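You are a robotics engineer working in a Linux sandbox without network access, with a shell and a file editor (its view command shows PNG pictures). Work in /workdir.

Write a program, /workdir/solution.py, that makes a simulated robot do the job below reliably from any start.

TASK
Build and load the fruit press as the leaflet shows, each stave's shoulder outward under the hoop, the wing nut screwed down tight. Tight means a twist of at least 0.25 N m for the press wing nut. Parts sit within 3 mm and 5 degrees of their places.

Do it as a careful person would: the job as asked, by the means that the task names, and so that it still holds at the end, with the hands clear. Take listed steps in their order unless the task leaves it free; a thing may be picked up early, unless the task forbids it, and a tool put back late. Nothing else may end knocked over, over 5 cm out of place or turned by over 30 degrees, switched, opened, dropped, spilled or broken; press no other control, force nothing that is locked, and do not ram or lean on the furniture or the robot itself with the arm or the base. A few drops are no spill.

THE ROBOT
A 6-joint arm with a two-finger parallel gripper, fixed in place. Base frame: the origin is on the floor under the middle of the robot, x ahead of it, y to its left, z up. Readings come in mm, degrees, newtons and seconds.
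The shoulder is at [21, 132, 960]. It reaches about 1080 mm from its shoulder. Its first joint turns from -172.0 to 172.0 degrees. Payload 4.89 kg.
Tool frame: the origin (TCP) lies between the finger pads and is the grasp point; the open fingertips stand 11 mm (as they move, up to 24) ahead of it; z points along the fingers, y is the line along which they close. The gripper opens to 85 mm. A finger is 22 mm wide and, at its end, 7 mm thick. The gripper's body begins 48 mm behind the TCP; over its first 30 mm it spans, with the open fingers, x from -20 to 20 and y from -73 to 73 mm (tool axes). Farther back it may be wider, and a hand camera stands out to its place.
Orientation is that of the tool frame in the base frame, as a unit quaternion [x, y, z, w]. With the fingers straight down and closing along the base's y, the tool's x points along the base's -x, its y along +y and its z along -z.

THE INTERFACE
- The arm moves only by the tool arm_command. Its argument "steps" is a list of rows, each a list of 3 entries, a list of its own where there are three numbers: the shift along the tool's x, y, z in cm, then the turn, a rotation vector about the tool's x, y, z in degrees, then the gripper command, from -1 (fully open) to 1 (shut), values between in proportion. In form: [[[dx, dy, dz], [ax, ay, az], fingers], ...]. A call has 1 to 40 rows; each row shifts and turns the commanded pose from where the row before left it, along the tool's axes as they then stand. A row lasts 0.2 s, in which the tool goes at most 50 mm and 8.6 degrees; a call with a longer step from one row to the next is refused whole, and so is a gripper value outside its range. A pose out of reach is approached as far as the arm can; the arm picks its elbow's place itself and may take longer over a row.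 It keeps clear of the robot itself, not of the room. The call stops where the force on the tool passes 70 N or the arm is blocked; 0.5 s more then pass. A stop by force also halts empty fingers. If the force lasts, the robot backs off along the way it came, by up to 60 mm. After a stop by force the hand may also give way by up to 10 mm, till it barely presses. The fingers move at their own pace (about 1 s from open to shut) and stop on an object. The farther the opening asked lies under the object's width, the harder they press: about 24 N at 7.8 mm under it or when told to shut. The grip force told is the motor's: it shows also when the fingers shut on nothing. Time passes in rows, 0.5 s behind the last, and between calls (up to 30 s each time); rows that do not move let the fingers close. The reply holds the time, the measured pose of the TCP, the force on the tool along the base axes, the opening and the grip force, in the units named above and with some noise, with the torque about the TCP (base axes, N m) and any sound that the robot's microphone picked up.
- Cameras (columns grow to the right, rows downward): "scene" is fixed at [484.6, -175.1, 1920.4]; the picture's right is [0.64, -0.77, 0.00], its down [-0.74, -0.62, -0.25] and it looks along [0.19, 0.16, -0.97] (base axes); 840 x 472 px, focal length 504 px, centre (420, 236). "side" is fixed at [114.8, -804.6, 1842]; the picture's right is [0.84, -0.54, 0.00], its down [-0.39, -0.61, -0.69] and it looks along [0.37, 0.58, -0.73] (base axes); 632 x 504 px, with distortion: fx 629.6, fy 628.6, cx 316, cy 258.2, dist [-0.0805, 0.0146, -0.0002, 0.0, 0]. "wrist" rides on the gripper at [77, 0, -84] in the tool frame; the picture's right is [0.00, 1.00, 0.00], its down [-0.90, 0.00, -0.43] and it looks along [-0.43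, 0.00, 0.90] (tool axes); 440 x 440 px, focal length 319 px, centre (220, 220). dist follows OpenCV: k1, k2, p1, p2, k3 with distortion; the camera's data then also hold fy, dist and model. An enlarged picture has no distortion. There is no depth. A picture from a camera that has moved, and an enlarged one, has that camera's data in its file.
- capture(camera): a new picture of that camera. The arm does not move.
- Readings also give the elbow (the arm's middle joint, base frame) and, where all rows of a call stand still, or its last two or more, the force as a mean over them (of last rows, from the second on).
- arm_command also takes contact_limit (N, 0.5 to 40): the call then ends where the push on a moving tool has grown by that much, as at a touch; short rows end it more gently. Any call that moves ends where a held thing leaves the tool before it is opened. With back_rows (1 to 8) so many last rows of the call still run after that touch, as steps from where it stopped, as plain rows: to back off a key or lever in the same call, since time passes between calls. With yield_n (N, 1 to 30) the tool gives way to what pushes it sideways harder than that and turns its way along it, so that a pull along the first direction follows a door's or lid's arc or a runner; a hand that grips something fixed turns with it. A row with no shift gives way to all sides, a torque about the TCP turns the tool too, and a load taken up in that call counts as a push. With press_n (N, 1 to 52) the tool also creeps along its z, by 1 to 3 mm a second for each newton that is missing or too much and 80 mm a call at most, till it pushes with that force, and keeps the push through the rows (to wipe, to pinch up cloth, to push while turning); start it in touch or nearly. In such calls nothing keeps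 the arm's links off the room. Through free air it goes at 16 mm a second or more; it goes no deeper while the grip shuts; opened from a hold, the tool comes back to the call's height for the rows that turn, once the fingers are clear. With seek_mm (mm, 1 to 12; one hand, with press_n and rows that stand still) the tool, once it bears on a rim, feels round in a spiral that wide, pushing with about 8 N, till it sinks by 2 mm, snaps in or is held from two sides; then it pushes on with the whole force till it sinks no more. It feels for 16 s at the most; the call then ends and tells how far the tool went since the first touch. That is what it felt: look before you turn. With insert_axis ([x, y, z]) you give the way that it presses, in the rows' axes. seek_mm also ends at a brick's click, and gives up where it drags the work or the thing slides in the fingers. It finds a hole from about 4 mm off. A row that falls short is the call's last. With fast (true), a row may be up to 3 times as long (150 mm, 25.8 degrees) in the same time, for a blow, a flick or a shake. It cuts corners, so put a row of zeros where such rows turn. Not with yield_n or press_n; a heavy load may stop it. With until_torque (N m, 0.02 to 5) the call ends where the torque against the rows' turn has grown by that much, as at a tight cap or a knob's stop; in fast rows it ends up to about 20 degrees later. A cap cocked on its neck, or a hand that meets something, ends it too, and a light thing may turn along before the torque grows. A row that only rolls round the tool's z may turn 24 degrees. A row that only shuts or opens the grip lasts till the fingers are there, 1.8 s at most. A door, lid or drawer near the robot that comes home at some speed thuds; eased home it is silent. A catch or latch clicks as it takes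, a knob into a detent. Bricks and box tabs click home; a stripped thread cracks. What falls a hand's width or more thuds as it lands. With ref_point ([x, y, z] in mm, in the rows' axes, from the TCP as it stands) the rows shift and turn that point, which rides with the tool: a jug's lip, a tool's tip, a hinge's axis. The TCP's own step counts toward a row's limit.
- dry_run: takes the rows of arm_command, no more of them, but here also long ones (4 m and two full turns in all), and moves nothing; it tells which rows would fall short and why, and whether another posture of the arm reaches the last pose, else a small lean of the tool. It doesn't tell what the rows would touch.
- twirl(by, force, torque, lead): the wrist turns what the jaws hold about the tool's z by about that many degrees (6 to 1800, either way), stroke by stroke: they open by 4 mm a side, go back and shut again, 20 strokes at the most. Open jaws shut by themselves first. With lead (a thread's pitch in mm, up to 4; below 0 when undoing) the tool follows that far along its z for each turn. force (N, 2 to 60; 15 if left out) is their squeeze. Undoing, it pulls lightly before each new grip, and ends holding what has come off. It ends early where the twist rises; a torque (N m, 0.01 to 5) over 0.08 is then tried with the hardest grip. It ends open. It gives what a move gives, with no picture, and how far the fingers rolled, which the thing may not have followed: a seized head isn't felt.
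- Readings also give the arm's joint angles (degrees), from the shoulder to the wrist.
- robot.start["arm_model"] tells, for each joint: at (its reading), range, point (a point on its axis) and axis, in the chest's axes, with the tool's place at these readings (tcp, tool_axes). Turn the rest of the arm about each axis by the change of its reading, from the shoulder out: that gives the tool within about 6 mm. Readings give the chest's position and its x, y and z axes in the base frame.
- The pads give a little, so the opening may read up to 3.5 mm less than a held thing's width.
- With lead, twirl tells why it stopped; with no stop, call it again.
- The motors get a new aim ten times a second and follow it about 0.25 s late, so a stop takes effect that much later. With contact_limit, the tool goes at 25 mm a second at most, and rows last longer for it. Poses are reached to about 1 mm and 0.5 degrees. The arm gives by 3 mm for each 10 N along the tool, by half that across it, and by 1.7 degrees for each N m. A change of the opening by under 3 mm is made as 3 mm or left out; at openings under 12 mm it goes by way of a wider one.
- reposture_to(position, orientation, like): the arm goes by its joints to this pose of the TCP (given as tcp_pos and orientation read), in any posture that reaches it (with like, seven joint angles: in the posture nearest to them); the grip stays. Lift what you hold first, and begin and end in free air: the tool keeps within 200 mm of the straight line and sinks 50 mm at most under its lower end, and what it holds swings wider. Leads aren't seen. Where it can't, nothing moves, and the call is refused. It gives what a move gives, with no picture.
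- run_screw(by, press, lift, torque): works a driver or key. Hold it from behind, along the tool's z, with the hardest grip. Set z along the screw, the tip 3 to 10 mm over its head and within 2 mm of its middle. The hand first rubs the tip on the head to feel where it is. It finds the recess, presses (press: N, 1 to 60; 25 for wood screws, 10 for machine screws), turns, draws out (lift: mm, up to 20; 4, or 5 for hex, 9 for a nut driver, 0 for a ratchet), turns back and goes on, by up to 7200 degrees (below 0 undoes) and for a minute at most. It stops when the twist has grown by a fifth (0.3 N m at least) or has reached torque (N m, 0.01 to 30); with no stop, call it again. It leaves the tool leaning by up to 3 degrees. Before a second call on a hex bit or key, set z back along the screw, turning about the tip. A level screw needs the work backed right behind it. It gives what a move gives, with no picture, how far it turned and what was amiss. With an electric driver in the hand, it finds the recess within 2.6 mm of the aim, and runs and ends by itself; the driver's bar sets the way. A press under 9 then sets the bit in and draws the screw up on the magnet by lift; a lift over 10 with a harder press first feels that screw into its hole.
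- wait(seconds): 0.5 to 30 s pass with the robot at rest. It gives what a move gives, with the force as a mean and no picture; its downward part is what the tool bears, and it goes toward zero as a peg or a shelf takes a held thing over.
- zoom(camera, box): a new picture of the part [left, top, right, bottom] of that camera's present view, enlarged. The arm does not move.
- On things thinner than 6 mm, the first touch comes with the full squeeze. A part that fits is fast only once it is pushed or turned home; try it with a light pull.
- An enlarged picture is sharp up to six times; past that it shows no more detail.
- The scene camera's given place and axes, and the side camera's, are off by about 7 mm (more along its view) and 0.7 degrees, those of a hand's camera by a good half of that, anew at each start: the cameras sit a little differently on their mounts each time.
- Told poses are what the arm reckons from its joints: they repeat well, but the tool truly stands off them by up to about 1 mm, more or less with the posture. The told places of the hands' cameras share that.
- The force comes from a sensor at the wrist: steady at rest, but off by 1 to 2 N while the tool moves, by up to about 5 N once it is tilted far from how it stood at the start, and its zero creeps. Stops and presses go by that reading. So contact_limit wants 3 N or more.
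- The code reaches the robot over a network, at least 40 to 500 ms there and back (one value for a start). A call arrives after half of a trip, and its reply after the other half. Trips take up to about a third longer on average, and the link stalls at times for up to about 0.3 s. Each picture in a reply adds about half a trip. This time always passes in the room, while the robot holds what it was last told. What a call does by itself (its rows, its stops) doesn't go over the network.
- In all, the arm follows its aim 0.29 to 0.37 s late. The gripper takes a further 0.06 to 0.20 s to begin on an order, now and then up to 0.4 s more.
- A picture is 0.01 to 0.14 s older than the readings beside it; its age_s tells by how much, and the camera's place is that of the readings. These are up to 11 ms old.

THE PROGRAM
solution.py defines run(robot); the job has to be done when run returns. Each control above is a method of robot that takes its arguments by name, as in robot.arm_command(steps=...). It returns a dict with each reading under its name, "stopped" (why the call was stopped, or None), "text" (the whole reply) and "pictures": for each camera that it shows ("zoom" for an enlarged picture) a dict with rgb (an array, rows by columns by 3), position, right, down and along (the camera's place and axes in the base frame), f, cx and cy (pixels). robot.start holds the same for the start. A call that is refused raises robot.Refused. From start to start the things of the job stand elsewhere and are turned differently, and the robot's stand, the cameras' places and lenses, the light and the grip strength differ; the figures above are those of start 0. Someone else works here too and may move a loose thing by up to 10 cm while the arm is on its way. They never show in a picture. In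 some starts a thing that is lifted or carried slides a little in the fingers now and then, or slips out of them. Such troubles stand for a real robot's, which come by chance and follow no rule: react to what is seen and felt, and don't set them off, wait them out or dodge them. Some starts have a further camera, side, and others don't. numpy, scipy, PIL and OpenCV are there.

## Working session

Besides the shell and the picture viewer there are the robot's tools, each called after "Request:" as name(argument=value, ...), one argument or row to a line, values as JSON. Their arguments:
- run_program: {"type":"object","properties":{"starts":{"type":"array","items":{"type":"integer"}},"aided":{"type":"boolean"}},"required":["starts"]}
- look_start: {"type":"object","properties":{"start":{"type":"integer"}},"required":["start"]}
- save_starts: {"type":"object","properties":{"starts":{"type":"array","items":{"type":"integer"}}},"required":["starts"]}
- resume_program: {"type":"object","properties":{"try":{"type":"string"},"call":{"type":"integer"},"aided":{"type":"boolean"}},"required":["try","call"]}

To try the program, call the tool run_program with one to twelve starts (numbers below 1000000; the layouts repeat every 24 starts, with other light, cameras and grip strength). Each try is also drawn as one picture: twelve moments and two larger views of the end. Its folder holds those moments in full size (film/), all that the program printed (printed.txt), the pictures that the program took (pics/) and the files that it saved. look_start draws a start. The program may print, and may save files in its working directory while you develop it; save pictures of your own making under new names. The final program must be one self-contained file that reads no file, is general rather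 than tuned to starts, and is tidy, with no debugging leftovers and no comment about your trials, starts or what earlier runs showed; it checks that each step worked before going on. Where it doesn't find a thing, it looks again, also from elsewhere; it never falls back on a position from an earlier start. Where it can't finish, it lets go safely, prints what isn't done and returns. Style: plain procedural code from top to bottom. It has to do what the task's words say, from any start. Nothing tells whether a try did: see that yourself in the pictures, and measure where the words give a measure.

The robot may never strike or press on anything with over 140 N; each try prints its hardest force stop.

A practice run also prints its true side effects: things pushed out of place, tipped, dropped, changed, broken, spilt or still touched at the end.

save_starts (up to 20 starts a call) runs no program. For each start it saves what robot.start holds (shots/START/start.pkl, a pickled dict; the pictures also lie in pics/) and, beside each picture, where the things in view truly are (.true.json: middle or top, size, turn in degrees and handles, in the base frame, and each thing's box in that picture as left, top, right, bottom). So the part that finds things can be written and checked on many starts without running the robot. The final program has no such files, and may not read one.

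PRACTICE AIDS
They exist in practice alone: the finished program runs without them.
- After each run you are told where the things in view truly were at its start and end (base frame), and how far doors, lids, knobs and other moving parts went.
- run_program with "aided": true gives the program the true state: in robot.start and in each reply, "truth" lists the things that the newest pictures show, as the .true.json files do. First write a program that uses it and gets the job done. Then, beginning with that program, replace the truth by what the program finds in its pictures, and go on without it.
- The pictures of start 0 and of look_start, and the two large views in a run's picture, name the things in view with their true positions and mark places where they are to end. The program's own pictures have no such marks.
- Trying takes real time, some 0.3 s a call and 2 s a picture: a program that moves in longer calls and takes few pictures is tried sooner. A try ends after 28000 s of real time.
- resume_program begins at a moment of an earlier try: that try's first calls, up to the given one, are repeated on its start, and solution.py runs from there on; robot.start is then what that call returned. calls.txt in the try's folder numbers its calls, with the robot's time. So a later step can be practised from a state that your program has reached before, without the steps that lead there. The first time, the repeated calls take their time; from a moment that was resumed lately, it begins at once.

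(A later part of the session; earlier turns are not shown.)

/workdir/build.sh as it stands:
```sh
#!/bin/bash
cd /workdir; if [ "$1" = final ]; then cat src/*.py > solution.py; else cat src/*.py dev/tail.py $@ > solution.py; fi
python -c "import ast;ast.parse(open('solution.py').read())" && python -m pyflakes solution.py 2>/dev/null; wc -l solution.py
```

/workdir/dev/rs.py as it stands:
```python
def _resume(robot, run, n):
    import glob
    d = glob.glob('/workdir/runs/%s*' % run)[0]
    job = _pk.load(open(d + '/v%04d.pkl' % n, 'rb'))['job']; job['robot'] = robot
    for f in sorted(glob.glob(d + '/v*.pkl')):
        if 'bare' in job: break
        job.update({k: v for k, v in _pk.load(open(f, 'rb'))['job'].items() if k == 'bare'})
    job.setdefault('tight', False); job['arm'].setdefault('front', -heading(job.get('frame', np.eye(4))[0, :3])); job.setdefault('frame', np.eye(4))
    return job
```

```bash
cd /workdir; ./lg 075_start127 '' 150 | grep -vE "old True|CHECK True stave|borne True|inspect" | sed -e 's/ o[0-9]* c[0-9.]*//' | head -90
```

```text
#10 TAKE True hoop [791.6 -213.5 740.][8.6 -0. -0.] s0.50 grip [82.1 -0. 26.][180. 0. 180.] w16 -> 0 w 16.0
#12 carry True 0.7s [711. 34. 993.]
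#13 held ho [4. 0. -17.9][-0. -12. 0.] w 16.0 err SLID
#16 lower True [0.2 0.2 1.8]
#22 CHECK True hoop [-0.4 0.4 -0.2][0. -0.4 1.7] s0.72 
#22 STEP the hoop True
#22 ------- OFF
#28 TAKE True hoop [709.5 -47.5 860.][89.9 -0. 0.] s0.50 grip [-82.1 -0. 25.4][-0. 0. 180.] w16 -> [799.9 -263.9 740.][0. 0. 0.] w 16.0
#29 !! stopped in row 3: the held thing left the tool; the commanded pose is now the measured one [709.1, -131.5, 922.9] w 0.0
#31 carry False 0.9s [709. -130. 923.]
#46 CHECK False stave [1.1 -0.2 4.1][-0.2 -0.8 0.4] s0.71 
#46 CHECK False stave [1.2 1. 4.2][-0.3 -0.8 0.6] s0.69 
#46 check_press None
#46 look_for_fallen None
#55 check_press None
#55 ------- ON
#64 make_way 4s hoop [709.3 -49. 860.2][90. -0. 0.] s0.66 True
#64 make_way 4s hoop [709.3 -49. 860.2][90. -0. 0.] s0.66 True
#70 TAKE True hoop [708.5 -49. 860.2][90. -0. 0.] s0.66 grip [-85. 0. 25.4][-0. 0. 180.] w16 -> [799.9 -263.9 740.][0. 0. 0.] w 16.0
#72 carry False 1.0s [709. -133. 955.]
#74 borne False ho 0.45 held
#74 held ho [-6.4 -0.5 -31.6][-0.4 23.6 -0.3] w 16.0 err SLID
#76 carry True 0.8s [703. -267. 774.]
#77 borne False ho 0.29 held
#77 held ho [-0. 0. 0.][0. 0. -0.] w 16.0 err 
#79 lower True [0.6 -1.4 4.8]
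#96 TAKE True stave [648.1 -26.8 783.7][161.1 -1.3 -1.1] s0.74 grip [-1.8 -0. 105.5][-90. 0. 180.] w10 -> 4 w 9.9
#99 lower True [-0.7 0.2 1.4]
#116 TAKE True stave [707.8 17.5 782.9][91.3 -4.7 1.3] s0.72 grip [-1.8 0. 105.5][-90. 0. 180.] w10 -> 2 w 10.3
#119 lower True [-0.5 -0.4 0.8]
#129 CHECK False stave [0.5 0.6 0.9][0.7 -3.4 0.3] s0.77 
#129 CHECK False stave [2.8 -1.6 1.7][-1. -4.8 -1.2] s0.76 
#129 check_press None
#144 TAKE True stave [749.5 3.2 783.7][53.7 -4.7 -1.2] s0.78 grip [-1.8 0. 105.5][-90. 0. -180.] w10 -> 1 w 9.9
#147 lower True [-0.2 -0.6 1.4]
#164 TAKE True stave [671.5 2.7 784.1][126.4 -3.7 0.4] s0.73 grip [-1.8 -0. 105.5][90. 0. 180.] w10 -> 3 w 9.9
#167 lower True [-0.1 0.1 1.9]
#177 check_press None
#177 STEP the staves True
#187 TAKE True hoop [802.5 -264.3 740.4][0.4 -0. -0.] s0.47 grip [-87.4 0. 27.6][-0. -15. 180.] w16 -> 0 w 16.0
#189 carry True 0.8s [710. -136. 995.]
#190 held ho [-6.3 0. -26.9][0. 11.4 0.] w 16.0 err SLID
#193 lower True [-0.8 -0.3 -6.4]
#199 CHECK True hoop [0.8 -0. -0.1][-0.1 0.2 2.] s0.71 
#199 STEP the hoop True
#199 ------- OFF
#205 TAKE True hoop [710.1 -47.5 860.][90.1 -0. 0.1] s0.50 grip [-82.1 -0. 25.4][-0. 0. 180.] w16 -> [799.9 -263.9 740.][0. 0. 0.] w 16.0
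#207 carry True 0.9s [717. -264. 779.]
#208 held ho [-3.9 -0. -17.2][-0. 9.8 -0.] w 16.0 err SLID
#210 lower True [0.5 0.3 -2.3]
#220 check_press None
#220 ------- ON
#230 TAKE True hoop [800.4 -263.2 740.][-0.2 -0. 0.] s0.48 grip [82.1 0. 25.9][180. 0. 180.] w16 -> 0 w 16.0
#231 !! stopped in row 3: the held thing left the tool; the commanded pose is now the measured one [882.0, -265.8, 807.4] w 0.0
#233 carry False 1.0s [882. -264. 807.]
#264 survey 8s  ba65 sp0 le53 ra81 bl84 bl87 bl80 bl83 wi88 ho53
#264 look_for_fallen None
#274 TAKE True hoop [799.7 -263.5 740.][-0.2 -0. -0.] s0.48 grip [82.1 0. 25.9][180. 0. 180.] w16 -> 0 w 16.0
#276 carry False 0.9s [831. -192. 929.]
#278 borne False ho 0.10 held
#278 held ho [57.1 0.1 -75.][-0.2 -70.5 0.3] w 16.0 err SLID
#280 carry True 0.2s [670. -288. 815.]
#281 held ho [0.3 0.1 -6.4][-0.1 -3.7 0.] w 16.0 err SLID
#283 lower True [-3.6 0.6 -12.]
#285 put_aside hoop [767.7 -289.6 753.1][180. -15.5 0.] s0.50
#293 CHECK False stave [1.7 1. 1.][1.3 -4.5 0.9] s0.76 
#293 CHECK False board [-1.7 -3.1 0.1][4.2 -0.7 -0.6] s0.77 OLD
#293 check_press None
#320 make_way 0s stave [672.3 -100.7 782.][-126. 0. 0.] s0.50 True
#320 make_way 3s stave [672.3 -100.7 782.][-126. 0. 0.] s0.50 True
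#320 make_way 3s stave [672.3 -100.7 782.][-126. 0. 0.] s0.50 True
#320 make_way 7s stave [672.3 -100.7 782.][-126. 0. 0.] s0.50 True
#326 TAKE True stave [672.4 -100.6 782.][-126. 0.1 0.] s0.50 grip [-1.8 0. 105.5][-90. 0. 180.] w10 -> [859.9 -148.9 740.][-135. 0. 0.] w 9.9
#328 carry True 1.0s [861. -149. 858.]
#329 held st [-0. -0. 0.][0. 0. -0.] w 9.9 err [-0.1 0.7 1.] 0 0 
#331 lower True [-0.5 0. 0.1]
#350 make_way 0s stave [649.1 -29.2 782.][162. 0. -0.] s0.50 True
#350 make_way 5s stave [649.1 -29.2 782.][162. 0. -0.] s0.50 True
#357 TAKE True stave [649. -29.2 782.][162.3 0. -0.] s0.50 grip [-1.8 0. 105.5][-90. 0. 180.] w10 -> [629.9 151.1 740.][135. 0. 0.] w 9.9
#359 carry True 0.9s [631. 150. 857.]
#360 held st [-0. 0. -0.][0. 0. -0.] w 9.9 err [0. 0.1 0.7] 0 0 
#362 lower True [-1. 0.3 -0.2]
#372 make_way 2s board [706.7 -78.3 844.][-85.8 -0. -0.] s0.68 True
#379 TAKE True board [706.7 -78.8 844.][-85.9 0.1 -0.] s0.68 grip [-2.1 -31. 23.6][-90. 0. 180.] w40 -> [630.1 451.1 740.][0. 0. 0.] w 40.3
#382 carry True 1.0s [628. 421. 779.]
#383 held bo [0. 0. 0.][-0. 0. 0.] w 39.9 err [0.4 0.3 -0.1] 0 0 
#385 lower True [-0.1 0. -0.2]
#399 make_way 0s stave [710. -113.3 782.1][-90. -0. -0.] s0.65 True
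#399 make_way 2s stave [710. -113.3 782.1][-90. -0. -0.] s0.65 True
#405 TAKE True stave [710. -113.5 782.1][-89.4 -0. -0.] s0.65 grip [-1.8 0. 105.5][-90. 0. 180.] w10 -> [769.9 -288.9 740.][-90. 0. 0.] w 9.9
```

```bash
cd /workdir; for a in 126:79 127:147 129:174 133:100; do r=071_start${a%:*}; n=${a#*:}; echo == $a; grep -E "^#($((n-4))|$((n-3))|$((n-2))|$((n-1))|$n|$((n+4))) " runs/$r/log.txt | cut -c1-200; grep -E "^#($((n-4))|$((n-3))|$((n-2))|$((n-1))|$n) " runs/$r/calls.log | cut -c1-190; done
```

```text
== 126:79
#79 t174 TAKE False pulp bundle [725.  207.8 740.6][-90.9  -0.   -0. ] s0.87 f0.92 v2.0 grip [-0.3 25.  67.3][ -90.  -15. -180.] w40 o62 c7.0 -> 0 w 62.0
#83 t181 inspect 1s [725. 208.] [81, 83] pu86 bo95 bo96 st93 short []
#75 arm_ {'steps': 5} t165.7 p[749.2, 208.4, 842.5] F[0.1, 0.7, 0.9] T[-0.1, -0.04, 0.03] w62.0/0.1  
#76 arm_ {'steps': 8, 'contact_limit': 5} t168.0 p[749.5, 208.6, 808.2] F[0.0, 0.4, 1.1] T[-0.07, -0.05, 0.01] w62.0/0.1  
#77 arm_ {'steps': 2} t169.9 p[749.5, 208.6, 808.2] F[0.0, 0.7, 1.2] T[-0.11, -0.06, 0.03] w0.0/23.4  
#78 arm_ {'steps': 2} t171.9 p[749.5, 208.6, 808.2] F[-0.4, 0.5, 1.0] T[-0.07, -0.1, 0.02] w62.0/0.1  
#79 arm_ {'steps': 7} t174.0 p[749.7, 208.3, 888.2] F[-0.7, 0.5, 0.0] T[-0.07, -0.11, 0.0] w62.0/0.0  
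== 127:147
#147 t376 TAKE False board [605.  354.3 740.1][92.3 -0.  -0. ] s0.90 f0.98 v2.0 grip [ -0.7 -24.9  25.8][ 90. -15. 180.] w43 o65 c6.5 -> 0 w 65.4
#151 t384 inspect 1s [727. 475.] [149, 151] bo90 short ['board']
#143 arm_ {'steps': 5} t366.2 p[631.0, 353.5, 800.4] F[-0.5, -0.6, -0.5] T[0.07, -0.06, -0.01] w65.4/0.1  
#144 arm_ {'steps': 8, 'contact_limit': 5} t368.8 p[630.5, 353.4, 766.0] F[-0.7, -0.9, -0.8] T[0.1, -0.07, 0.0] w65.4/0.0  
#145 arm_ {'steps': 2} t371.3 p[630.5, 353.4, 766.1] F[-0.8, -0.4, -0.6] T[0.05, -0.11, 0.01] w0.0/11.8  
#146 arm_ {'steps': 2} t373.7 p[630.0, 353.2, 766.1] F[-0.6, -0.7, -1.3] T[0.07, -0.04, -0.02] w65.4/0.1  
#147 arm_ {'steps': 7} t376.2 p[630.0, 353.3, 846.0] F[-0.2, -0.5, -1.6] T[0.07, 0.02, -0.01] w65.4/0.1  
== 129:174
#174 t445 TAKE False board [714.7 445.2 739.9][98.9 -0.  -0. ] s0.92 f0.97 v2.0 grip [-0.7 24.9 25.8][-90. -15. 180.] w43 o52 c10.6 -> 1 w 52.3
#178 t458 inspect 1s [715. 445.] [176, 178] bo95 st91 st90 short []
#170 arm_ {'steps': 5} t435.9 p[689.9, 441.1, 800.4] F[0.0, -0.6, 1.7] T[0.14, 0.04, 0.01] w52.1/0.1  
#171 arm_ {'steps': 8, 'contact_limit': 5} t438.4 p[690.1, 440.5, 766.0] F[0.1, -0.3, 1.8] T[0.08, 0.09, 0.02] w52.1/0.0  
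#172 arm_ {'steps': 2} t440.6 p[690.1, 440.5, 766.2] F[0.6, -0.6, 1.5] T[0.12, 0.15, 0.03] w0.0/23.4  
#173 arm_ {'steps': 2} t442.7 p[690.1, 440.5, 766.2] F[0.1, -0.5, 1.7] T[0.1, 0.08, 0.02] w52.1/0.0  
#174 arm_ {'steps': 7} t445.1 p[689.3, 440.2, 846.0] F[0.2, -1.0, 1.0] T[0.17, 0.05, 0.03] w52.3/0.0  
== 133:100
#100 t230 TAKE False board [590.  204.4 740.2][-70.1   0.    0. ] s0.89 f0.94 v2.0 grip [-0.7 24.9 25.8][ -90.  -15. -180.] w43 o65 c6.2 -> 1 w 65.2
#104 t238 inspect 2s [565. 313.] [102, 104] bo89 st91 st90 st85 short ['board']
#96 arm_ {'steps': 5} t221.6 p[613.0, 213.8, 800.7] F[-0.4, -0.5, 0.0] T[0.06, -0.04, -0.02] w65.2/0.1  
#97 arm_ {'steps': 8, 'contact_limit': 5} t224.0 p[613.4, 213.8, 765.8] F[-1.0, -1.4, 0.7] T[0.19, -0.14, -0.03] w65.2/0.1  
#98 arm_ {'steps': 2} t226.0 p[613.4, 213.8, 766.0] F[-0.8, -0.4, 0.8] T[0.05, -0.1, -0.01] w0.0/17.6  
#99 arm_ {'steps': 2} t228.4 p[613.4, 213.8, 766.1] F[-0.8, -0.7, 0.5] T[0.09, -0.09, -0.02] w65.2/0.1  
#100 arm_ {'steps': 7} t230.7 p[613.5, 213.8, 845.9] F[-0.2, -0.2, 0.3] T[0.03, -0.02, -0.02] w65.2/0.0  
```

```bash
cd /workdir; awk 'length>120' src/*.py; (cd dev; timeout 550 python mock.py 30 2>&1 | tail -5); ./build.sh final; python - <<'E'
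import re,ast
s=open('solution.py').read(); t=ast.parse(s)
names=[n.name for n in t.body if isinstance(n,ast.FunctionDef)]
for n in t.body:
    if isinstance(n,ast.Assign):
        for x in ast.walk(n.targets[0]):
            if isinstance(x,ast.Name): names.append(x.id)
print([n for n in names if len(re.findall(r'\b%s\b'%n,s))<2], len(names), len(set(names)))
print(re.findall(r'print\(.*',s), 'open(' in s)
E
```

```text
30 [] 58s rows 2581 {'look': 25.0, 'go': 25.0, 'down': 7.8, 'leave': 0.0} [] 
    pu(118/200 r40 g2) pu(73/87 r41 g2) bo(114/200 r44 g2) bo(76/187 r55 g2) wi*ASIDE*(11/12 r15 g10) st(65/70 r30 g13) st(41/117 r37 g17) st(7/70 r28 g16) st(26/69 r23 g17) st(7/69 r47 g14) st(47/70 r24 g17) st(44/69 r41 g17) st(7/69 r42 g17) st(7/70 r37 g17) st(7/69 r48 g17) ho(156/255 r40 g25) bl(142/200 r38 g2) bl(151/200 r36 g2) bl(69/166 r37 g3) bl(109/200 r47 g3) wi(160/200 r36 g12)
2142 solution.py
['run'] 228 228
['print("The robot refused a call:", refusal)', 'print("Not done: " + ", ".join(undone) + "." if undone else "The press is built and loaded, and its nut is tight.")'] False
```

Request:
run_program(
  starts=[16,17,18,19,20,21,22,23,136,137],
)

```text
start 16: the program ran to its end; ended at 1502 s after 533 calls; force stops 0; side effects: none; picture: runs/076_start16/film.png
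truly, at the start (base frame, mm): oak stave middle [871.0, 213.0, 792.0], turned -116.0 degrees; oak stave middle [884.0, -16.0, 792.0], turned -3.0 degrees; oak stave middle [683.0, 85.0, 792.0], turned -41.0 degrees; oak stave middle [737.0, 58.0, 792.0], turned -163.0 degrees; oak stave middle [873.0, 125.0, 792.0], turned 107.0 degrees; oak stave middle [614.0, 218.0, 792.0], turned 52.0 degrees; oak stave middle [879.0, 355.0, 792.0], turned -55.0 degrees; oak stave middle [579.0, 287.0, 792.0], turned -104.0 degrees; oak stave middle [748.0, -198.0, 792.0], turned -167.0 degrees; oak stave middle [543.0, 395.0, 792.0], turned 52.0 degrees; pulp bundle middle [571.0, -170.0, 771.0], turned 176.0 degrees; half-moon board middle [588.0, 50.0, 747.0], turned 164.0 degrees; pulp bundle middle [671.0, 314.0, 771.0], turned -174.0 degrees; half-moon board middle [628.0, 433.0, 747.0], turned 178.0 degrees; press block middle [862.0, -144.0, 751.0], turned 61.0 degrees; press block middle [659.0, -264.0, 751.0], turned 13.0 degrees
truly, at the end (base frame, mm): oak stave middle [649.0, -30.0, 834.0], turned 162.0 degrees; oak stave middle [771.0, -30.0, 834.0], turned 18.0 degrees; oak stave middle [747.0, 1.0, 835.0], turned 54.0 degrees; oak stave middle [710.0, 14.0, 835.0], turned 90.0 degrees; oak stave middle [771.0, -69.0, 834.0], turned -18.0 degrees; oak stave middle [748.0, -102.0, 834.0], turned -54.0 degrees; oak stave middle [710.0, -114.0, 835.0], turned -90.0 degrees; oak stave middle [649.0, -70.0, 834.0], turned -162.0 degrees; oak stave middle [672.0, 2.0, 835.0], turned 126.0 degrees; oak stave middle [672.0, -102.0, 834.0], turned -126.0 degrees; pulp bundle middle [710.0, -79.0, 813.0], turned -90.0 degrees; half-moon board middle [709.0, -81.0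, 851.0], turned -90.0 degrees; pulp bundle middle [711.0, -20.0, 813.0], turned 89.0 degrees; half-moon board middle [709.0, -19.0, 851.0], turned 90.0 degrees; press block middle [731.0, -50.0, 869.0], turned 90.0 degrees; press block middle [689.0, -50.0, 869.0], turned 90.0 degrees
The press is built and loaded, and its nut is tight.

start 17: the program ran to its end; ended at 1629 s after 579 calls; force stops 0; side effects: none; picture: runs/076_start17/film.png
truly, at the start (base frame, mm): oak stave middle [756.0, 340.0, 792.0], turned 97.0 degrees; oak stave middle [543.0, 2.0, 792.0], turned 117.0 degrees; oak stave middle [877.0, 114.0, 792.0], turned -145.0 degrees; oak stave middle [595.0, -39.0, 792.0], turned 56.0 degrees; oak stave middle [871.0, -136.0, 792.0], turned -131.0 degrees; oak stave middle [877.0, -61.0, 792.0], turned -154.0 degrees; oak stave middle [936.0, 197.0, 792.0], turned -102.0 degrees; oak stave middle [579.0, 52.0, 792.0], turned 13.0 degrees; oak stave middle [772.0, 298.0, 792.0], turned 34.0 degrees; oak stave middle [806.0, -23.0, 792.0], turned 102.0 degrees; pulp bundle middle [658.0, 39.0, 771.0], turned -79.0 degrees; half-moon board middle [607.0, 176.0, 747.0], turned -107.0 degrees; pulp bundle middle [573.0, -118.0, 771.0], turned 133.0 degrees; half-moon board middle [641.0, 360.0, 747.0], turned 22.0 degrees; press block middle [562.0, -396.0, 751.0], turned -3.0 degrees; press block middle [613.0, -469.0, 751.0], turned 177.0 degrees
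truly, at the end (base frame, mm): oak stave middle [710.0, -214.0, 834.0], turned -90.0 degrees; oak stave middle [649.0, -130.0, 834.0], turned 162.0 degrees; oak stave middle [649.0, -170.0, 834.0], turned -162.0 degrees; oak stave middle [748.0, -98.0, 834.0], turned 54.0 degrees; oak stave middle [771.0, -131.0, 834.0], turned 18.0 degrees; oak stave middle [673.0, -98.0, 834.0], turned 126.0 degrees; oak stave middle [672.0, -202.0, 834.0], turned -126.0 degrees; oak stave middle [771.0, -169.0, 834.0], turned -18.0 degrees; oak stave middle [748.0, -202.0, 834.0], turned -54.0 degrees; oak stave middle [710.0, -86.0, 834.0], turned 90.0 degrees; pulp bundle middle [710.0, -180.0, 813.0], turned -91.0 degrees; half-moon board middle [710.0, -182.0, 851.0], turned -92.0 degrees; pulp bundle middle [711.0, -121.0, 813.0], turned 89.0 degrees; half-moon board middle [711.0, -119.0, 851.0], turned 91.0 degrees; press block middle [689.0, -150.0, 869.0], turned 90.0 degrees; press block middle [731.0, -150.0, 869.0], turned -90.0 degrees
The press is built and loaded, and its nut is tight.

start 18: the program ran to its end; ended at 1649 s after 621 calls; force stops 0; side effects: none; picture: runs/076_start18/film.png
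truly, at the start (base frame, mm): oak stave middle [1001.0, 179.0, 792.0], turned 28.0 degrees; oak stave middle [939.0, 79.0, 792.0], turned -97.0 degrees; oak stave middle [831.0, -114.0, 792.0], turned -127.0 degrees; oak stave middle [874.0, 118.0, 792.0], turned 125.0 degrees; oak stave middle [624.0, 57.0, 792.0], turned 40.0 degrees; oak stave middle [738.0, 144.0, 792.0], turned 142.0 degrees; oak stave middle [951.0, 442.0, 792.0], turned 35.0 degrees; oak stave middle [720.0, 544.0, 792.0], turned -80.0 degrees; oak stave middle [964.0, 325.0, 792.0], turned 123.0 degrees; oak stave middle [928.0, 18.0, 792.0], turned 19.0 degrees; pulp bundle middle [628.0, 365.0, 771.0], turned 177.0 degrees; half-moon board middle [743.0, 301.0, 747.0], turned -97.0 degrees; pulp bundle middle [686.0, 112.0, 771.0], turned 2.0 degrees; half-moon board middle [737.0, 434.0, 747.0], turned -111.0 degrees; press block middle [816.0, -190.0, 751.0], turned -33.0 degrees; press block middle [808.0, -340.0, 751.0], turned 72.0 degrees
truly, at the end (base frame, mm): oak stave middle [847.0, 52.0, 835.0], turned 53.0 degrees; oak stave middle [871.0, -19.0, 835.0], turned -18.0 degrees; oak stave middle [810.0, -64.0, 834.0], turned -90.0 degrees; oak stave middle [772.0, -52.0, 835.0], turned -126.0 degrees; oak stave middle [749.0, 20.0, 835.0], turned 162.0 degrees; oak stave middle [749.0, -20.0, 834.0], turned -162.0 degrees; oak stave middle [810.0, 64.0, 835.0], turned 90.0 degrees; oak stave middle [772.0, 51.0, 835.0], turned 126.0 degrees; oak stave middle [871.0, 20.0, 834.0], turned 18.0 degrees; oak stave middle [848.0, -52.0, 834.0], turned -54.0 degrees; pulp bundle middle [810.0, 29.0, 813.0], turned 91.0 degrees; half-moon board middle [810.0, -32.0, 851.0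], turned -90.0 degrees; pulp bundle middle [810.0, -31.0, 813.0], turned -90.0 degrees; half-moon board middle [809.0, 31.0, 851.0], turned 90.0 degrees; press block middle [831.0, -1.0, 869.0], turned -90.0 degrees; press block middle [809.0, -21.0, 891.0], turned 180.0 degrees
The press is built and loaded, and its nut is tight.

start 19: the program ran to its end; ended at 1623 s after 638 calls; force stops 1, the hardest at 70 N; side effects: none; picture: runs/076_start19/film.png
truly, at the start (base frame, mm): oak stave middle [635.0, 165.0, 792.0], turned 167.0 degrees; oak stave middle [715.0, 38.0, 792.0], turned 80.0 degrees; oak stave middle [506.0, 96.0, 792.0], turned 58.0 degrees; oak stave middle [663.0, 39.0, 792.0], turned 32.0 degrees; oak stave middle [824.0, 134.0, 792.0], turned 78.0 degrees; oak stave middle [830.0, 191.0, 792.0], turned 26.0 degrees; oak stave middle [571.0, 37.0, 755.0], turned -150.0 degrees; oak stave middle [771.0, -18.0, 792.0], turned 88.0 degrees; oak stave middle [619.0, 106.0, 792.0], turned 57.0 degrees; oak stave middle [479.0, 154.0, 792.0], turned 104.0 degrees; pulp bundle middle [509.0, 1.0, 771.0], turned -11.0 degrees; half-moon board middle [534.0, 198.0, 747.0], turned 179.0 degrees; pulp bundle middle [849.0, 49.0, 771.0], turned 2.0 degrees; half-moon board middle [733.0, 436.0, 747.0], turned -179.0 degrees; press block middle [834.0, -181.0, 751.0], turned 125.0 degrees; press block middle [661.0, -303.0, 751.0], turned -54.0 degrees
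truly, at the end (base frame, mm): oak stave middle [660.0, -36.0, 835.0], turned 90.0 degrees; oak stave middle [721.0, -120.0, 834.0], turned -18.0 degrees; oak stave middle [660.0, -164.0, 834.0], turned -90.0 degrees; oak stave middle [721.0, -81.0, 834.0], turned 18.0 degrees; oak stave middle [623.0, -152.0, 834.0], turned -126.0 degrees; oak stave middle [599.0, -80.0, 834.0], turned 162.0 degrees; oak stave middle [599.0, -120.0, 834.0], turned -162.0 degrees; oak stave middle [697.0, -48.0, 834.0], turned 54.0 degrees; oak stave middle [698.0, -152.0, 835.0], turned -54.0 degrees; oak stave middle [623.0, -48.0, 834.0], turned 126.0 degrees; pulp bundle middle [660.0, -71.0, 813.0], turned 90.0 degrees; half-moon board middle [661.0, -131.0, 851.0], turned -90.0 degrees; pulp bundle middle [659.0, -130.0, 813.0], turned -90.0 degrees; half-moon board middle [661.0, -69.0, 851.0], turned 90.0 degrees; press block middle [681.0, -100.0, 869.0], turned 90.0 degrees; press block middle [638.0, -101.0, 869.0], turned -91.0 degrees
The press is built and loaded, and its nut is tight.

start 20: the program ran to its end; ended at 1411 s after 512 calls; force stops 0; side effects: none; picture: runs/076_start20/film.png
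truly, at the start (base frame, mm): oak stave middle [688.0, 179.0, 792.0], turned -29.0 degrees; oak stave middle [726.0, 116.0, 792.0], turned -6.0 degrees; oak stave middle [708.0, 448.0, 792.0], turned 42.0 degrees; oak stave middle [880.0, 87.0, 792.0], turned -117.0 degrees; oak stave middle [518.0, 248.0, 792.0], turned 45.0 degrees; oak stave middle [688.0, 338.0, 792.0], turned 86.0 degrees; oak stave middle [569.0, 403.0, 792.0], turned -173.0 degrees; oak stave middle [554.0, 302.0, 792.0], turned 149.0 degrees; oak stave middle [780.0, 106.0, 792.0], turned -21.0 degrees; oak stave middle [772.0, -94.0, 792.0], turned 59.0 degrees; pulp bundle middle [597.0, 174.0, 771.0], turned -67.0 degrees; half-moon board middle [559.0, 64.0, 747.0], turned 170.0 degrees; pulp bundle middle [624.0, 300.0, 771.0], turned 173.0 degrees; half-moon board middle [900.0, 367.0, 747.0], turned -170.0 degrees; press block middle [632.0, -249.0, 751.0], turned 33.0 degrees; press block middle [773.0, -435.0, 751.0], turned -163.0 degrees
truly, at the end (base frame, mm): oak stave middle [748.0, 52.0, 834.0], turned 54.0 degrees; oak stave middle [747.0, -52.0, 834.0], turned -54.0 degrees; oak stave middle [672.0, -51.0, 834.0], turned -126.0 degrees; oak stave middle [710.0, -64.0, 835.0], turned -90.0 degrees; oak stave middle [710.0, 64.0, 834.0], turned 90.0 degrees; oak stave middle [673.0, 52.0, 834.0], turned 126.0 degrees; oak stave middle [649.0, -19.0, 834.0], turned -162.0 degrees; oak stave middle [649.0, 20.0, 834.0], turned 162.0 degrees; oak stave middle [771.0, 20.0, 834.0], turned 18.0 degrees; oak stave middle [771.0, -19.0, 834.0], turned -18.0 degrees; pulp bundle middle [710.0, -29.0, 813.0], turned -90.0 degrees; half-moon board middle [710.0, 32.0, 851.0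], turned 90.0 degrees; pulp bundle middle [710.0, 28.0, 813.0], turned 90.0 degrees; half-moon board middle [711.0, -29.0, 851.0], turned -90.0 degrees; press block middle [689.0, 0.0, 869.0], turned 90.0 degrees; press block middle [709.0, -21.0, 891.0], turned 180.0 degrees
The press is built and loaded, and its nut is tight.

start 21: the program ran to its end; ended at 1373 s after 535 calls; force stops 0; side effects: none; picture: runs/076_start21/film.png
truly, at the start (base frame, mm): oak stave middle [821.0, 78.0, 792.0], turned 69.0 degrees; oak stave middle [601.0, -3.0, 792.0], turned -35.0 degrees; oak stave middle [578.0, 70.0, 792.0], turned 91.0 degrees; oak stave middle [760.0, -205.0, 792.0], turned 14.0 degrees; oak stave middle [1017.0, 219.0, 792.0], turned 112.0 degrees; oak stave middle [772.0, 58.0, 792.0], turned -130.0 degrees; oak stave middle [608.0, -49.0, 792.0], turned 83.0 degrees; oak stave middle [884.0, 80.0, 792.0], turned -64.0 degrees; oak stave middle [658.0, 186.0, 792.0], turned -89.0 degrees; oak stave middle [952.0, 320.0, 792.0], turned -148.0 degrees; pulp bundle middle [628.0, 278.0, 771.0], turned -180.0 degrees; half-moon board middle [729.0, 199.0, 747.0], turned -174.0 degrees; pulp bundle middle [769.0, 465.0, 771.0], turned -154.0 degrees; half-moon board middle [630.0, 424.0, 747.0], turned 136.0 degrees; press block middle [954.0, -141.0, 751.0], turned -92.0 degrees; press block middle [722.0, -272.0, 751.0], turned 180.0 degrees
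truly, at the end (base frame, mm): oak stave middle [760.0, 15.0, 835.0], turned 90.0 degrees; oak stave middle [700.0, -70.0, 834.0], turned -162.0 degrees; oak stave middle [821.0, -69.0, 834.0], turned -18.0 degrees; oak stave middle [798.0, 2.0, 834.0], turned 54.0 degrees; oak stave middle [798.0, -101.0, 835.0], turned -54.0 degrees; oak stave middle [723.0, 2.0, 834.0], turned 126.0 degrees; oak stave middle [699.0, -30.0, 834.0], turned 162.0 degrees; oak stave middle [821.0, -30.0, 834.0], turned 18.0 degrees; oak stave middle [722.0, -101.0, 834.0], turned -126.0 degrees; oak stave middle [760.0, -114.0, 834.0], turned -90.0 degrees; pulp bundle middle [760.0, -20.0, 813.0], turned 90.0 degrees; half-moon board middle [760.0, -19.0, 851.0], turned 90.0 degrees; pulp bundle middle [761.0, -79.0, 813.0], turned -91.0 degrees; half-moon board middle [761.0, -80.0, 851.0], turned -90.0 degrees; press block middle [782.0, -50.0, 869.0], turned -90.0 degrees; press block middle [740.0, -51.0, 869.0], turned -90.0 degrees
The press is built and loaded, and its nut is tight.

start 22: the program ran to its end; ended at 1918 s after 751 calls; force stops 0; side effects: none; picture: runs/076_start22/film.png
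truly, at the start (base frame, mm): oak stave middle [850.0, 18.0, 792.0], turned -125.0 degrees; oak stave middle [975.0, 319.0, 792.0], turned 6.0 degrees; oak stave middle [661.0, -18.0, 792.0], turned -98.0 degrees; oak stave middle [946.0, 34.0, 792.0], turned -170.0 degrees; oak stave middle [803.0, 27.0, 792.0], turned -18.0 degrees; oak stave middle [802.0, 357.0, 792.0], turned -71.0 degrees; oak stave middle [983.0, 142.0, 792.0], turned 151.0 degrees; oak stave middle [1007.0, -157.0, 747.0], turned 128.0 degrees; oak stave middle [624.0, 42.0, 792.0], turned -81.0 degrees; oak stave middle [972.0, -89.0, 755.0], turned 77.0 degrees; pulp bundle middle [721.0, 59.0, 771.0], turned 97.0 degrees; half-moon board middle [704.0, 145.0, 747.0], turned -99.0 degrees; pulp bundle middle [889.0, 430.0, 771.0], turned 140.0 degrees; half-moon board middle [680.0, 233.0, 747.0], turned -114.0 degrees; press block middle [742.0, -359.0, 751.0], turned -26.0 degrees; press block middle [797.0, -242.0, 751.0], turned 62.0 degrees
truly, at the end (base frame, mm): oak stave middle [810.0, -36.0, 835.0], turned 90.0 degrees; oak stave middle [848.0, -152.0, 834.0], turned -53.0 degrees; oak stave middle [772.0, -49.0, 834.0], turned 126.0 degrees; oak stave middle [749.0, -80.0, 834.0], turned 162.0 degrees; oak stave middle [847.0, -48.0, 834.0], turned 54.0 degrees; oak stave middle [773.0, -152.0, 834.0], turned -126.0 degrees; oak stave middle [871.0, -80.0, 834.0], turned 18.0 degrees; oak stave middle [810.0, -164.0, 835.0], turned -90.0 degrees; oak stave middle [750.0, -120.0, 834.0], turned -162.0 degrees; oak stave middle [871.0, -119.0, 834.0], turned -18.0 degrees; pulp bundle middle [809.0, -71.0, 813.0], turned 91.0 degrees; half-moon board middle [811.0, -131.0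, 851.0], turned -90.0 degrees; pulp bundle middle [809.0, -129.0, 813.0], turned -93.0 degrees; half-moon board middle [810.0, -70.0, 851.0], turned 91.0 degrees; press block middle [809.0, -121.0, 891.0], turned 0.0 degrees; press block middle [790.0, -100.0, 869.0], turned 90.0 degrees
The press is built and loaded, and its nut is tight.

start 23: the program ran to its end; ended at 1724 s after 634 calls; force stops 0; side effects: none; picture: runs/076_start23/film.png
truly, at the start (base frame, mm): oak stave middle [574.0, 517.0, 792.0], turned -127.0 degrees; oak stave middle [166.0, 485.0, 792.0], turned 99.0 degrees; oak stave middle [180.0, 734.0, 792.0], turned -166.0 degrees; oak stave middle [261.0, 580.0, 792.0], turned 146.0 degrees; oak stave middle [628.0, 464.0, 792.0], turned -58.0 degrees; oak stave middle [409.0, 814.0, 792.0], turned -104.0 degrees; oak stave middle [239.0, 527.0, 792.0], turned 78.0 degrees; oak stave middle [432.0, 738.0, 792.0], turned 53.0 degrees; oak stave middle [488.0, 711.0, 792.0], turned 38.0 degrees; oak stave middle [621.0, 390.0, 792.0], turned 89.0 degrees; pulp bundle middle [386.0, 418.0, 771.0], turned -52.0 degrees; half-moon board middle [247.0, 390.0, 747.0], turned 54.0 degrees; pulp bundle middle [98.0, 624.0, 771.0], turned 141.0 degrees; half-moon board middle [143.0, 561.0, 747.0], turned -44.0 degrees; press block middle [349.0, 268.0, 751.0], turned -75.0 degrees; press block middle [615.0, 76.0, 751.0], turned 178.0 degrees
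truly, at the end (base frame, mm): oak stave middle [492.0, 424.0, 835.0], turned 99.0 degrees; oak stave middle [439.0, 371.0, 834.0], turned 171.0 degrees; oak stave middle [473.0, 304.0, 834.0], turned -117.0 degrees; oak stave middle [456.0, 406.0, 835.0], turned 135.0 degrees; oak stave middle [531.0, 418.0, 834.0], turned 63.0 degrees; oak stave middle [512.0, 298.0, 835.0], turned -81.0 degrees; oak stave middle [565.0, 351.0, 834.0], turned -9.0 degrees; oak stave middle [445.0, 332.0, 834.0], turned -153.0 degrees; oak stave middle [547.0, 315.0, 835.0], turned -45.0 degrees; oak stave middle [559.0, 390.0, 834.0], turned 27.0 degrees; pulp bundle middle [482.0, 382.0, 813.0], turned 137.0 degrees; half-moon board middle [481.0, 382.0, 851.0], turned 135.0 degrees; pulp bundle middle [523.0, 340.0, 813.0], turned -47.0 degrees; half-moon board middle [523.0, 338.0, 851.0], turned -45.0 degrees; press block middle [487.0, 376.0, 891.0], turned -135.0 degrees; press block middle [488.0, 346.0, 869.0], turned 135.0 degrees
The press is built and loaded, and its nut is tight.

start 136: the program ran to its end; ended at 1406 s after 535 calls; force stops 0; side effects: none; picture: runs/076_start136/film.png
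truly, at the start (base frame, mm): oak stave middle [871.0, 213.0, 792.0], turned -116.0 degrees; oak stave middle [884.0, -16.0, 792.0], turned -3.0 degrees; oak stave middle [683.0, 85.0, 792.0], turned -41.0 degrees; oak stave middle [737.0, 58.0, 792.0], turned -163.0 degrees; oak stave middle [873.0, 125.0, 792.0], turned 107.0 degrees; oak stave middle [614.0, 218.0, 792.0], turned 52.0 degrees; oak stave middle [879.0, 355.0, 792.0], turned -55.0 degrees; oak stave middle [579.0, 287.0, 792.0], turned -104.0 degrees; oak stave middle [748.0, -198.0, 792.0], turned -167.0 degrees; oak stave middle [543.0, 395.0, 792.0], turned 52.0 degrees; pulp bundle middle [571.0, -170.0, 771.0], turned 176.0 degrees; half-moon board middle [588.0, 50.0, 747.0], turned 164.0 degrees; pulp bundle middle [671.0, 314.0, 771.0], turned -174.0 degrees; half-moon board middle [628.0, 433.0, 747.0], turned 178.0 degrees; press block middle [862.0, -144.0, 751.0], turned 61.0 degrees; press block middle [659.0, -264.0, 751.0], turned 13.0 degrees
truly, at the end (base frame, mm): oak stave middle [649.0, -30.0, 834.0], turned 162.0 degrees; oak stave middle [771.0, -30.0, 834.0], turned 18.0 degrees; oak stave middle [748.0, 2.0, 834.0], turned 54.0 degrees; oak stave middle [710.0, 14.0, 835.0], turned 90.0 degrees; oak stave middle [770.0, -70.0, 834.0], turned -18.0 degrees; oak stave middle [747.0, -102.0, 835.0], turned -54.0 degrees; oak stave middle [710.0, -114.0, 835.0], turned -90.0 degrees; oak stave middle [649.0, -70.0, 834.0], turned -162.0 degrees; oak stave middle [672.0, 2.0, 834.0], turned 126.0 degrees; oak stave middle [672.0, -102.0, 834.0], turned -126.0 degrees; pulp bundle middle [710.0, -79.0, 813.0], turned -90.0 degrees; half-moon board middle [709.0, -81.0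, 851.0], turned -90.0 degrees; pulp bundle middle [710.0, -20.0, 813.0], turned 89.0 degrees; half-moon board middle [710.0, -19.0, 851.0], turned 91.0 degrees; press block middle [731.0, -50.0, 869.0], turned 90.0 degrees; press block middle [689.0, -50.0, 869.0], turned 90.0 degrees
The press is built and loaded, and its nut is tight.

start 137: the program ran to its end; ended at 1430 s after 512 calls; force stops 0; side effects: none; picture: runs/076_start137/film.png
truly, at the start (base frame, mm): oak stave middle [756.0, 340.0, 792.0], turned 97.0 degrees; oak stave middle [543.0, 2.0, 792.0], turned 117.0 degrees; oak stave middle [877.0, 114.0, 792.0], turned -145.0 degrees; oak stave middle [595.0, -39.0, 792.0], turned 56.0 degrees; oak stave middle [871.0, -136.0, 792.0], turned -131.0 degrees; oak stave middle [877.0, -61.0, 792.0], turned -154.0 degrees; oak stave middle [936.0, 197.0, 792.0], turned -102.0 degrees; oak stave middle [579.0, 52.0, 792.0], turned 13.0 degrees; oak stave middle [772.0, 298.0, 792.0], turned 34.0 degrees; oak stave middle [806.0, -23.0, 792.0], turned 102.0 degrees; pulp bundle middle [658.0, 39.0, 771.0], turned -79.0 degrees; half-moon board middle [607.0, 176.0, 747.0], turned -107.0 degrees; pulp bundle middle [573.0, -118.0, 771.0], turned 133.0 degrees; half-moon board middle [641.0, 360.0, 747.0], turned 22.0 degrees; press block middle [562.0, -396.0, 751.0], turned -3.0 degrees; press block middle [613.0, -469.0, 751.0], turned 177.0 degrees
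truly, at the end (base frame, mm): oak stave middle [710.0, -213.0, 835.0], turned -90.0 degrees; oak stave middle [649.0, -131.0, 834.0], turned 163.0 degrees; oak stave middle [649.0, -170.0, 835.0], turned -162.0 degrees; oak stave middle [710.0, -86.0, 835.0], turned 90.0 degrees; oak stave middle [771.0, -130.0, 834.0], turned 18.0 degrees; oak stave middle [672.0, -98.0, 834.0], turned 126.0 degrees; oak stave middle [672.0, -201.0, 835.0], turned -126.0 degrees; oak stave middle [771.0, -169.0, 834.0], turned -18.0 degrees; oak stave middle [748.0, -201.0, 835.0], turned -54.0 degrees; oak stave middle [747.0, -98.0, 835.0], turned 54.0 degrees; pulp bundle middle [710.0, -179.0, 813.0], turned -90.0 degrees; half-moon board middle [711.0, -180.0, 851.0], turned -90.0 degrees; pulp bundle middle [709.0, -120.0, 813.0], turned 90.0 degrees; half-moon board middle [711.0, -119.0, 851.0], turned 90.0 degrees; press block middle [690.0, -150.0, 869.0], turned 90.0 degrees; press block middle [731.0, -149.0, 869.0], turned -90.0 degrees
The press is built and loaded, and its nut is tight.
```

```bash
cd /workdir; ls runs/076_start19 runs/076_start19/film; head -5 runs/076_start19/calls.txt | cut -c1-300; tail -8 runs/076_start19/calls.txt | cut -c1-300; ls runs/076_start19/pics | tail -5; grep -n -i "force" runs/076_start19/calls.txt | head -5 | cut -c1-300; cmp solution.py runs/076_start19/solution.py && echo same
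```

```text
runs/076_start19:
calls.txt
film
film.png
pics
printed.txt
solution.py

runs/076_start19/film:
00_0s.png
01_46s.png
02_120s.png
03_169s.png
04_250s.png
05_362s.png
06_561s.png
07_788s.png
08_975s.png
09_1144s.png
10_1408s.png
11_1623s.png
1 1.1 s arm_command
2 3.6 s arm_command
3 3.7 s capture
4 5.7 s arm_command
5 5.7 s capture
631 1613.7 s arm_command
632 1615.2 s arm_command
633 1616.1 s arm_command
634 1617.2 s arm_command
635 1618.3 s arm_command
636 1619.6 s arm_command
637 1621.4 s arm_command
638 1622.7 s arm_command
595_wrist.png
599_wrist.json
599_wrist.png
603_zoom.json
603_zoom.png
same
```

```bash
cd /workdir; python - <<'E'
import cv2, numpy as np
ims=[]
for s in (16,17,18,19,20,21,22,23,136,137):
    im=cv2.imread('runs/076_start%d/film.png'%s)[600:1000,760:1160].copy()
    cv2.putText(im,str(s),(5,390),0,1,(0,255,255),2); ims.append(im)
cv2.imwrite('m1.png',np.vstack([np.hstack(ims[:5]),np.hstack(ims[5:])]))
E
```

```text
(no output)
```

View /workdir/m1.png

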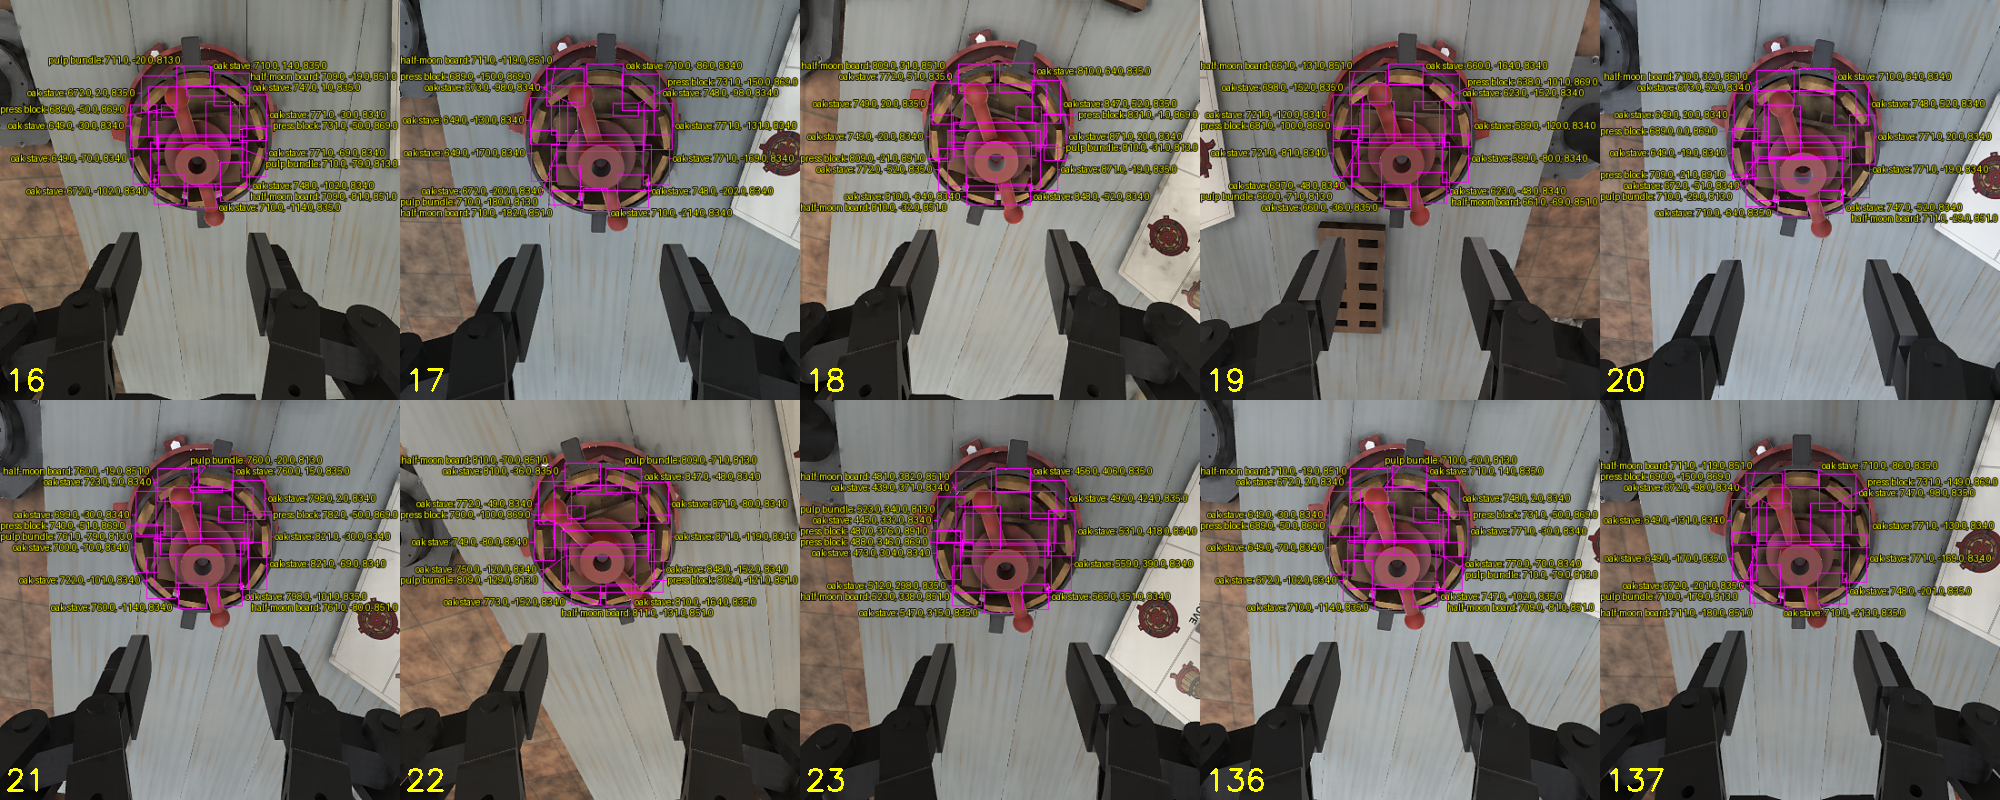

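```bash
cd /workdir; cp solution.py dev/final_076.py; cp -r src dev/src_bak10; ./build.sh; cat runs/076_start19/pics/603_zoom.json | head -c 600; echo; cat > dev/tl.py <<'E'
# timeline of a run without a log: groups of pictures
import sys,glob,json,os,numpy as np
d='/workdir/runs/'+sys.argv[1]
C=[l.split() for l in open(d+'/calls.txt')]
out=[];k=0
for c in C:
    if c[3]=='arm_command': k+=1
    else: out.append((str(k) if k>1 else '')+(c[3][0].upper())+('(%s)'%c[0] if k>2 else '')); k=0
print(' '.join(out))
E
python dev/tl.py 076_start20; echo; python dev/tl.py 076_start19
```

```text
2221 solution.py
{"position": [683.4, -173.1, 1046.6], "right": [-0.9527, -0.3038, -0.001], "down": [-0.2752, 0.8612, 0.4274], "along": [-0.129, 0.4075, -0.904], "f": 340.6, "cx": 220.0, "cy": 205.0, "age_s": 0.049}
2C C C Z Z Z Z Z Z Z Z C C C C C C C C C C C C C C C 3C(57) 2Z 5Z(66) Z C C C 3C(78) 2Z 5Z(87) Z C C C 3C(99) 2Z 5Z(108) Z C C C 3C(120) 2Z 5Z(129) Z C C C 3C(141) 2Z 5C(150) C C 3C(158) 2Z 5C(167) C C 3C(175) 2Z 5C(184) C C 3C(192) 2Z 5C(201) C C 3C(209) 2Z 5C(218) C C 3C(226) 2Z 5C(235) C C 3C(243) 3Z(247) 5C(253) C C 3C(261) 2Z 5C(270) C C 3C(278) 2Z 5C(287) C C 3C(295) 3Z(299) 5Z(305) Z Z Z C C C 3C(321) 2Z 6Z(331) Z C C C 3C(343) 2Z 5Z(352) Z C C C 3C(364) 2Z 5Z(373) Z C C C 3C(385) 2Z 5Z(394) Z C C C 3C(406) 2Z 5Z(415) Z C C C 3C(427) 2Z

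2C C C Z Z Z Z Z Z Z Z C C C C C C C C C C C C C C C 3C(57) 2Z 5Z(66) Z C C C 3C(78) 2Z 5Z(87) Z C C C 4C(100) C C 3C(108) 5C(114) C C C C C 3C(128) 2Z 5Z(137) Z C C C C C 3C(153) 3Z(157) 5Z(163) Z C C C 3C(175) 2Z 5C(184) C C 3C(192) 2Z 5C(201) C C 3C(209) 2Z 5C(218) C C C C C C 3C(234) 2Z 5C(243) C C 3C(251) 3Z(255) 5C(261) C C 3C(269) 2Z 5C(278) C C 3C(286) 4C(291) C C C C C C C C 2C 3C(314) 2Z 5C(323) C C 3C(331) 3Z(335) 5C(341) C C C C 3C(353) 3Z(357) 5C(363) C C 3C(371) 2Z 5C(380) C C C 2C 3C(393) 3Z(397) 5C(403) C C 3C(411) 3Z(415) 5Z(421) Z Z Z C C C 3C(437) 2Z 6Z(447) Z C C C 3C(459) 2Z 5Z(468) Z C C C 3C(480) 2Z 5Z(489) Z C C C 3C(501) 2Z 5Z(510) Z C C C 3C(522) 3Z(526) 5Z(532) Z C C C 3C(544) 2Z
```

Request:
run_program(
  starts=[19],
  aided=true,
)

```text
start 19: the program ran to its end; ended at 1502 s after 580 calls; force stops 0; side effects: none; picture: runs/077_start19/film.png
truly, at the start (base frame, mm): oak stave middle [635.0, 165.0, 792.0], turned 167.0 degrees; oak stave middle [715.0, 38.0, 792.0], turned 80.0 degrees; oak stave middle [506.0, 96.0, 792.0], turned 58.0 degrees; oak stave middle [663.0, 39.0, 792.0], turned 32.0 degrees; oak stave middle [824.0, 134.0, 792.0], turned 78.0 degrees; oak stave middle [830.0, 191.0, 792.0], turned 26.0 degrees; oak stave middle [571.0, 37.0, 755.0], turned -150.0 degrees; oak stave middle [771.0, -18.0, 792.0], turned 88.0 degrees; oak stave middle [619.0, 106.0, 792.0], turned 57.0 degrees; oak stave middle [479.0, 154.0, 792.0], turned 104.0 degrees; pulp bundle middle [509.0, 1.0, 771.0], turned -11.0 degrees; half-moon board middle [534.0, 198.0, 747.0], turned 179.0 degrees; pulp bundle middle [849.0, 49.0, 771.0], turned 2.0 degrees; half-moon board middle [733.0, 436.0,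 747.0], turned -179.0 degrees; press block middle [834.0, -181.0, 751.0], turned 125.0 degrees; press block middle [661.0, -303.0, 751.0], turned -54.0 degrees
truly, at the end (base frame, mm): oak stave middle [660.0, -36.0, 835.0], turned 90.0 degrees; oak stave middle [720.0, -120.0, 834.0], turned -18.0 degrees; oak stave middle [660.0, -164.0, 834.0], turned -90.0 degrees; oak stave middle [721.0, -81.0, 834.0], turned 18.0 degrees; oak stave middle [622.0, -48.0, 834.0], turned 126.0 degrees; oak stave middle [599.0, -120.0, 834.0], turned -162.0 degrees; oak stave middle [622.0, -152.0, 835.0], turned -126.0 degrees; oak stave middle [698.0, -49.0, 834.0], turned 54.0 degrees; oak stave middle [698.0, -152.0, 834.0], turned -54.0 degrees; oak stave middle [599.0, -80.0, 834.0], turned 162.0 degrees; pulp bundle middle [660.0, -70.0, 813.0], turned 90.0 degrees; half-moon board middle [662.0, -131.0, 851.0], turned -88.0 degrees; pulp bundle middle [660.0, -129.0, 813.0], turned -90.0 degrees; half-moon board middle [660.0, -70.0, 851.0], turned 90.0 degrees; press block middle [681.0, -100.0, 869.0], turned 90.0 degrees; press block middle [640.0, -101.0, 869.0], turned -90.0 degrees
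The press is built and loaded, and its nut is tight.
```

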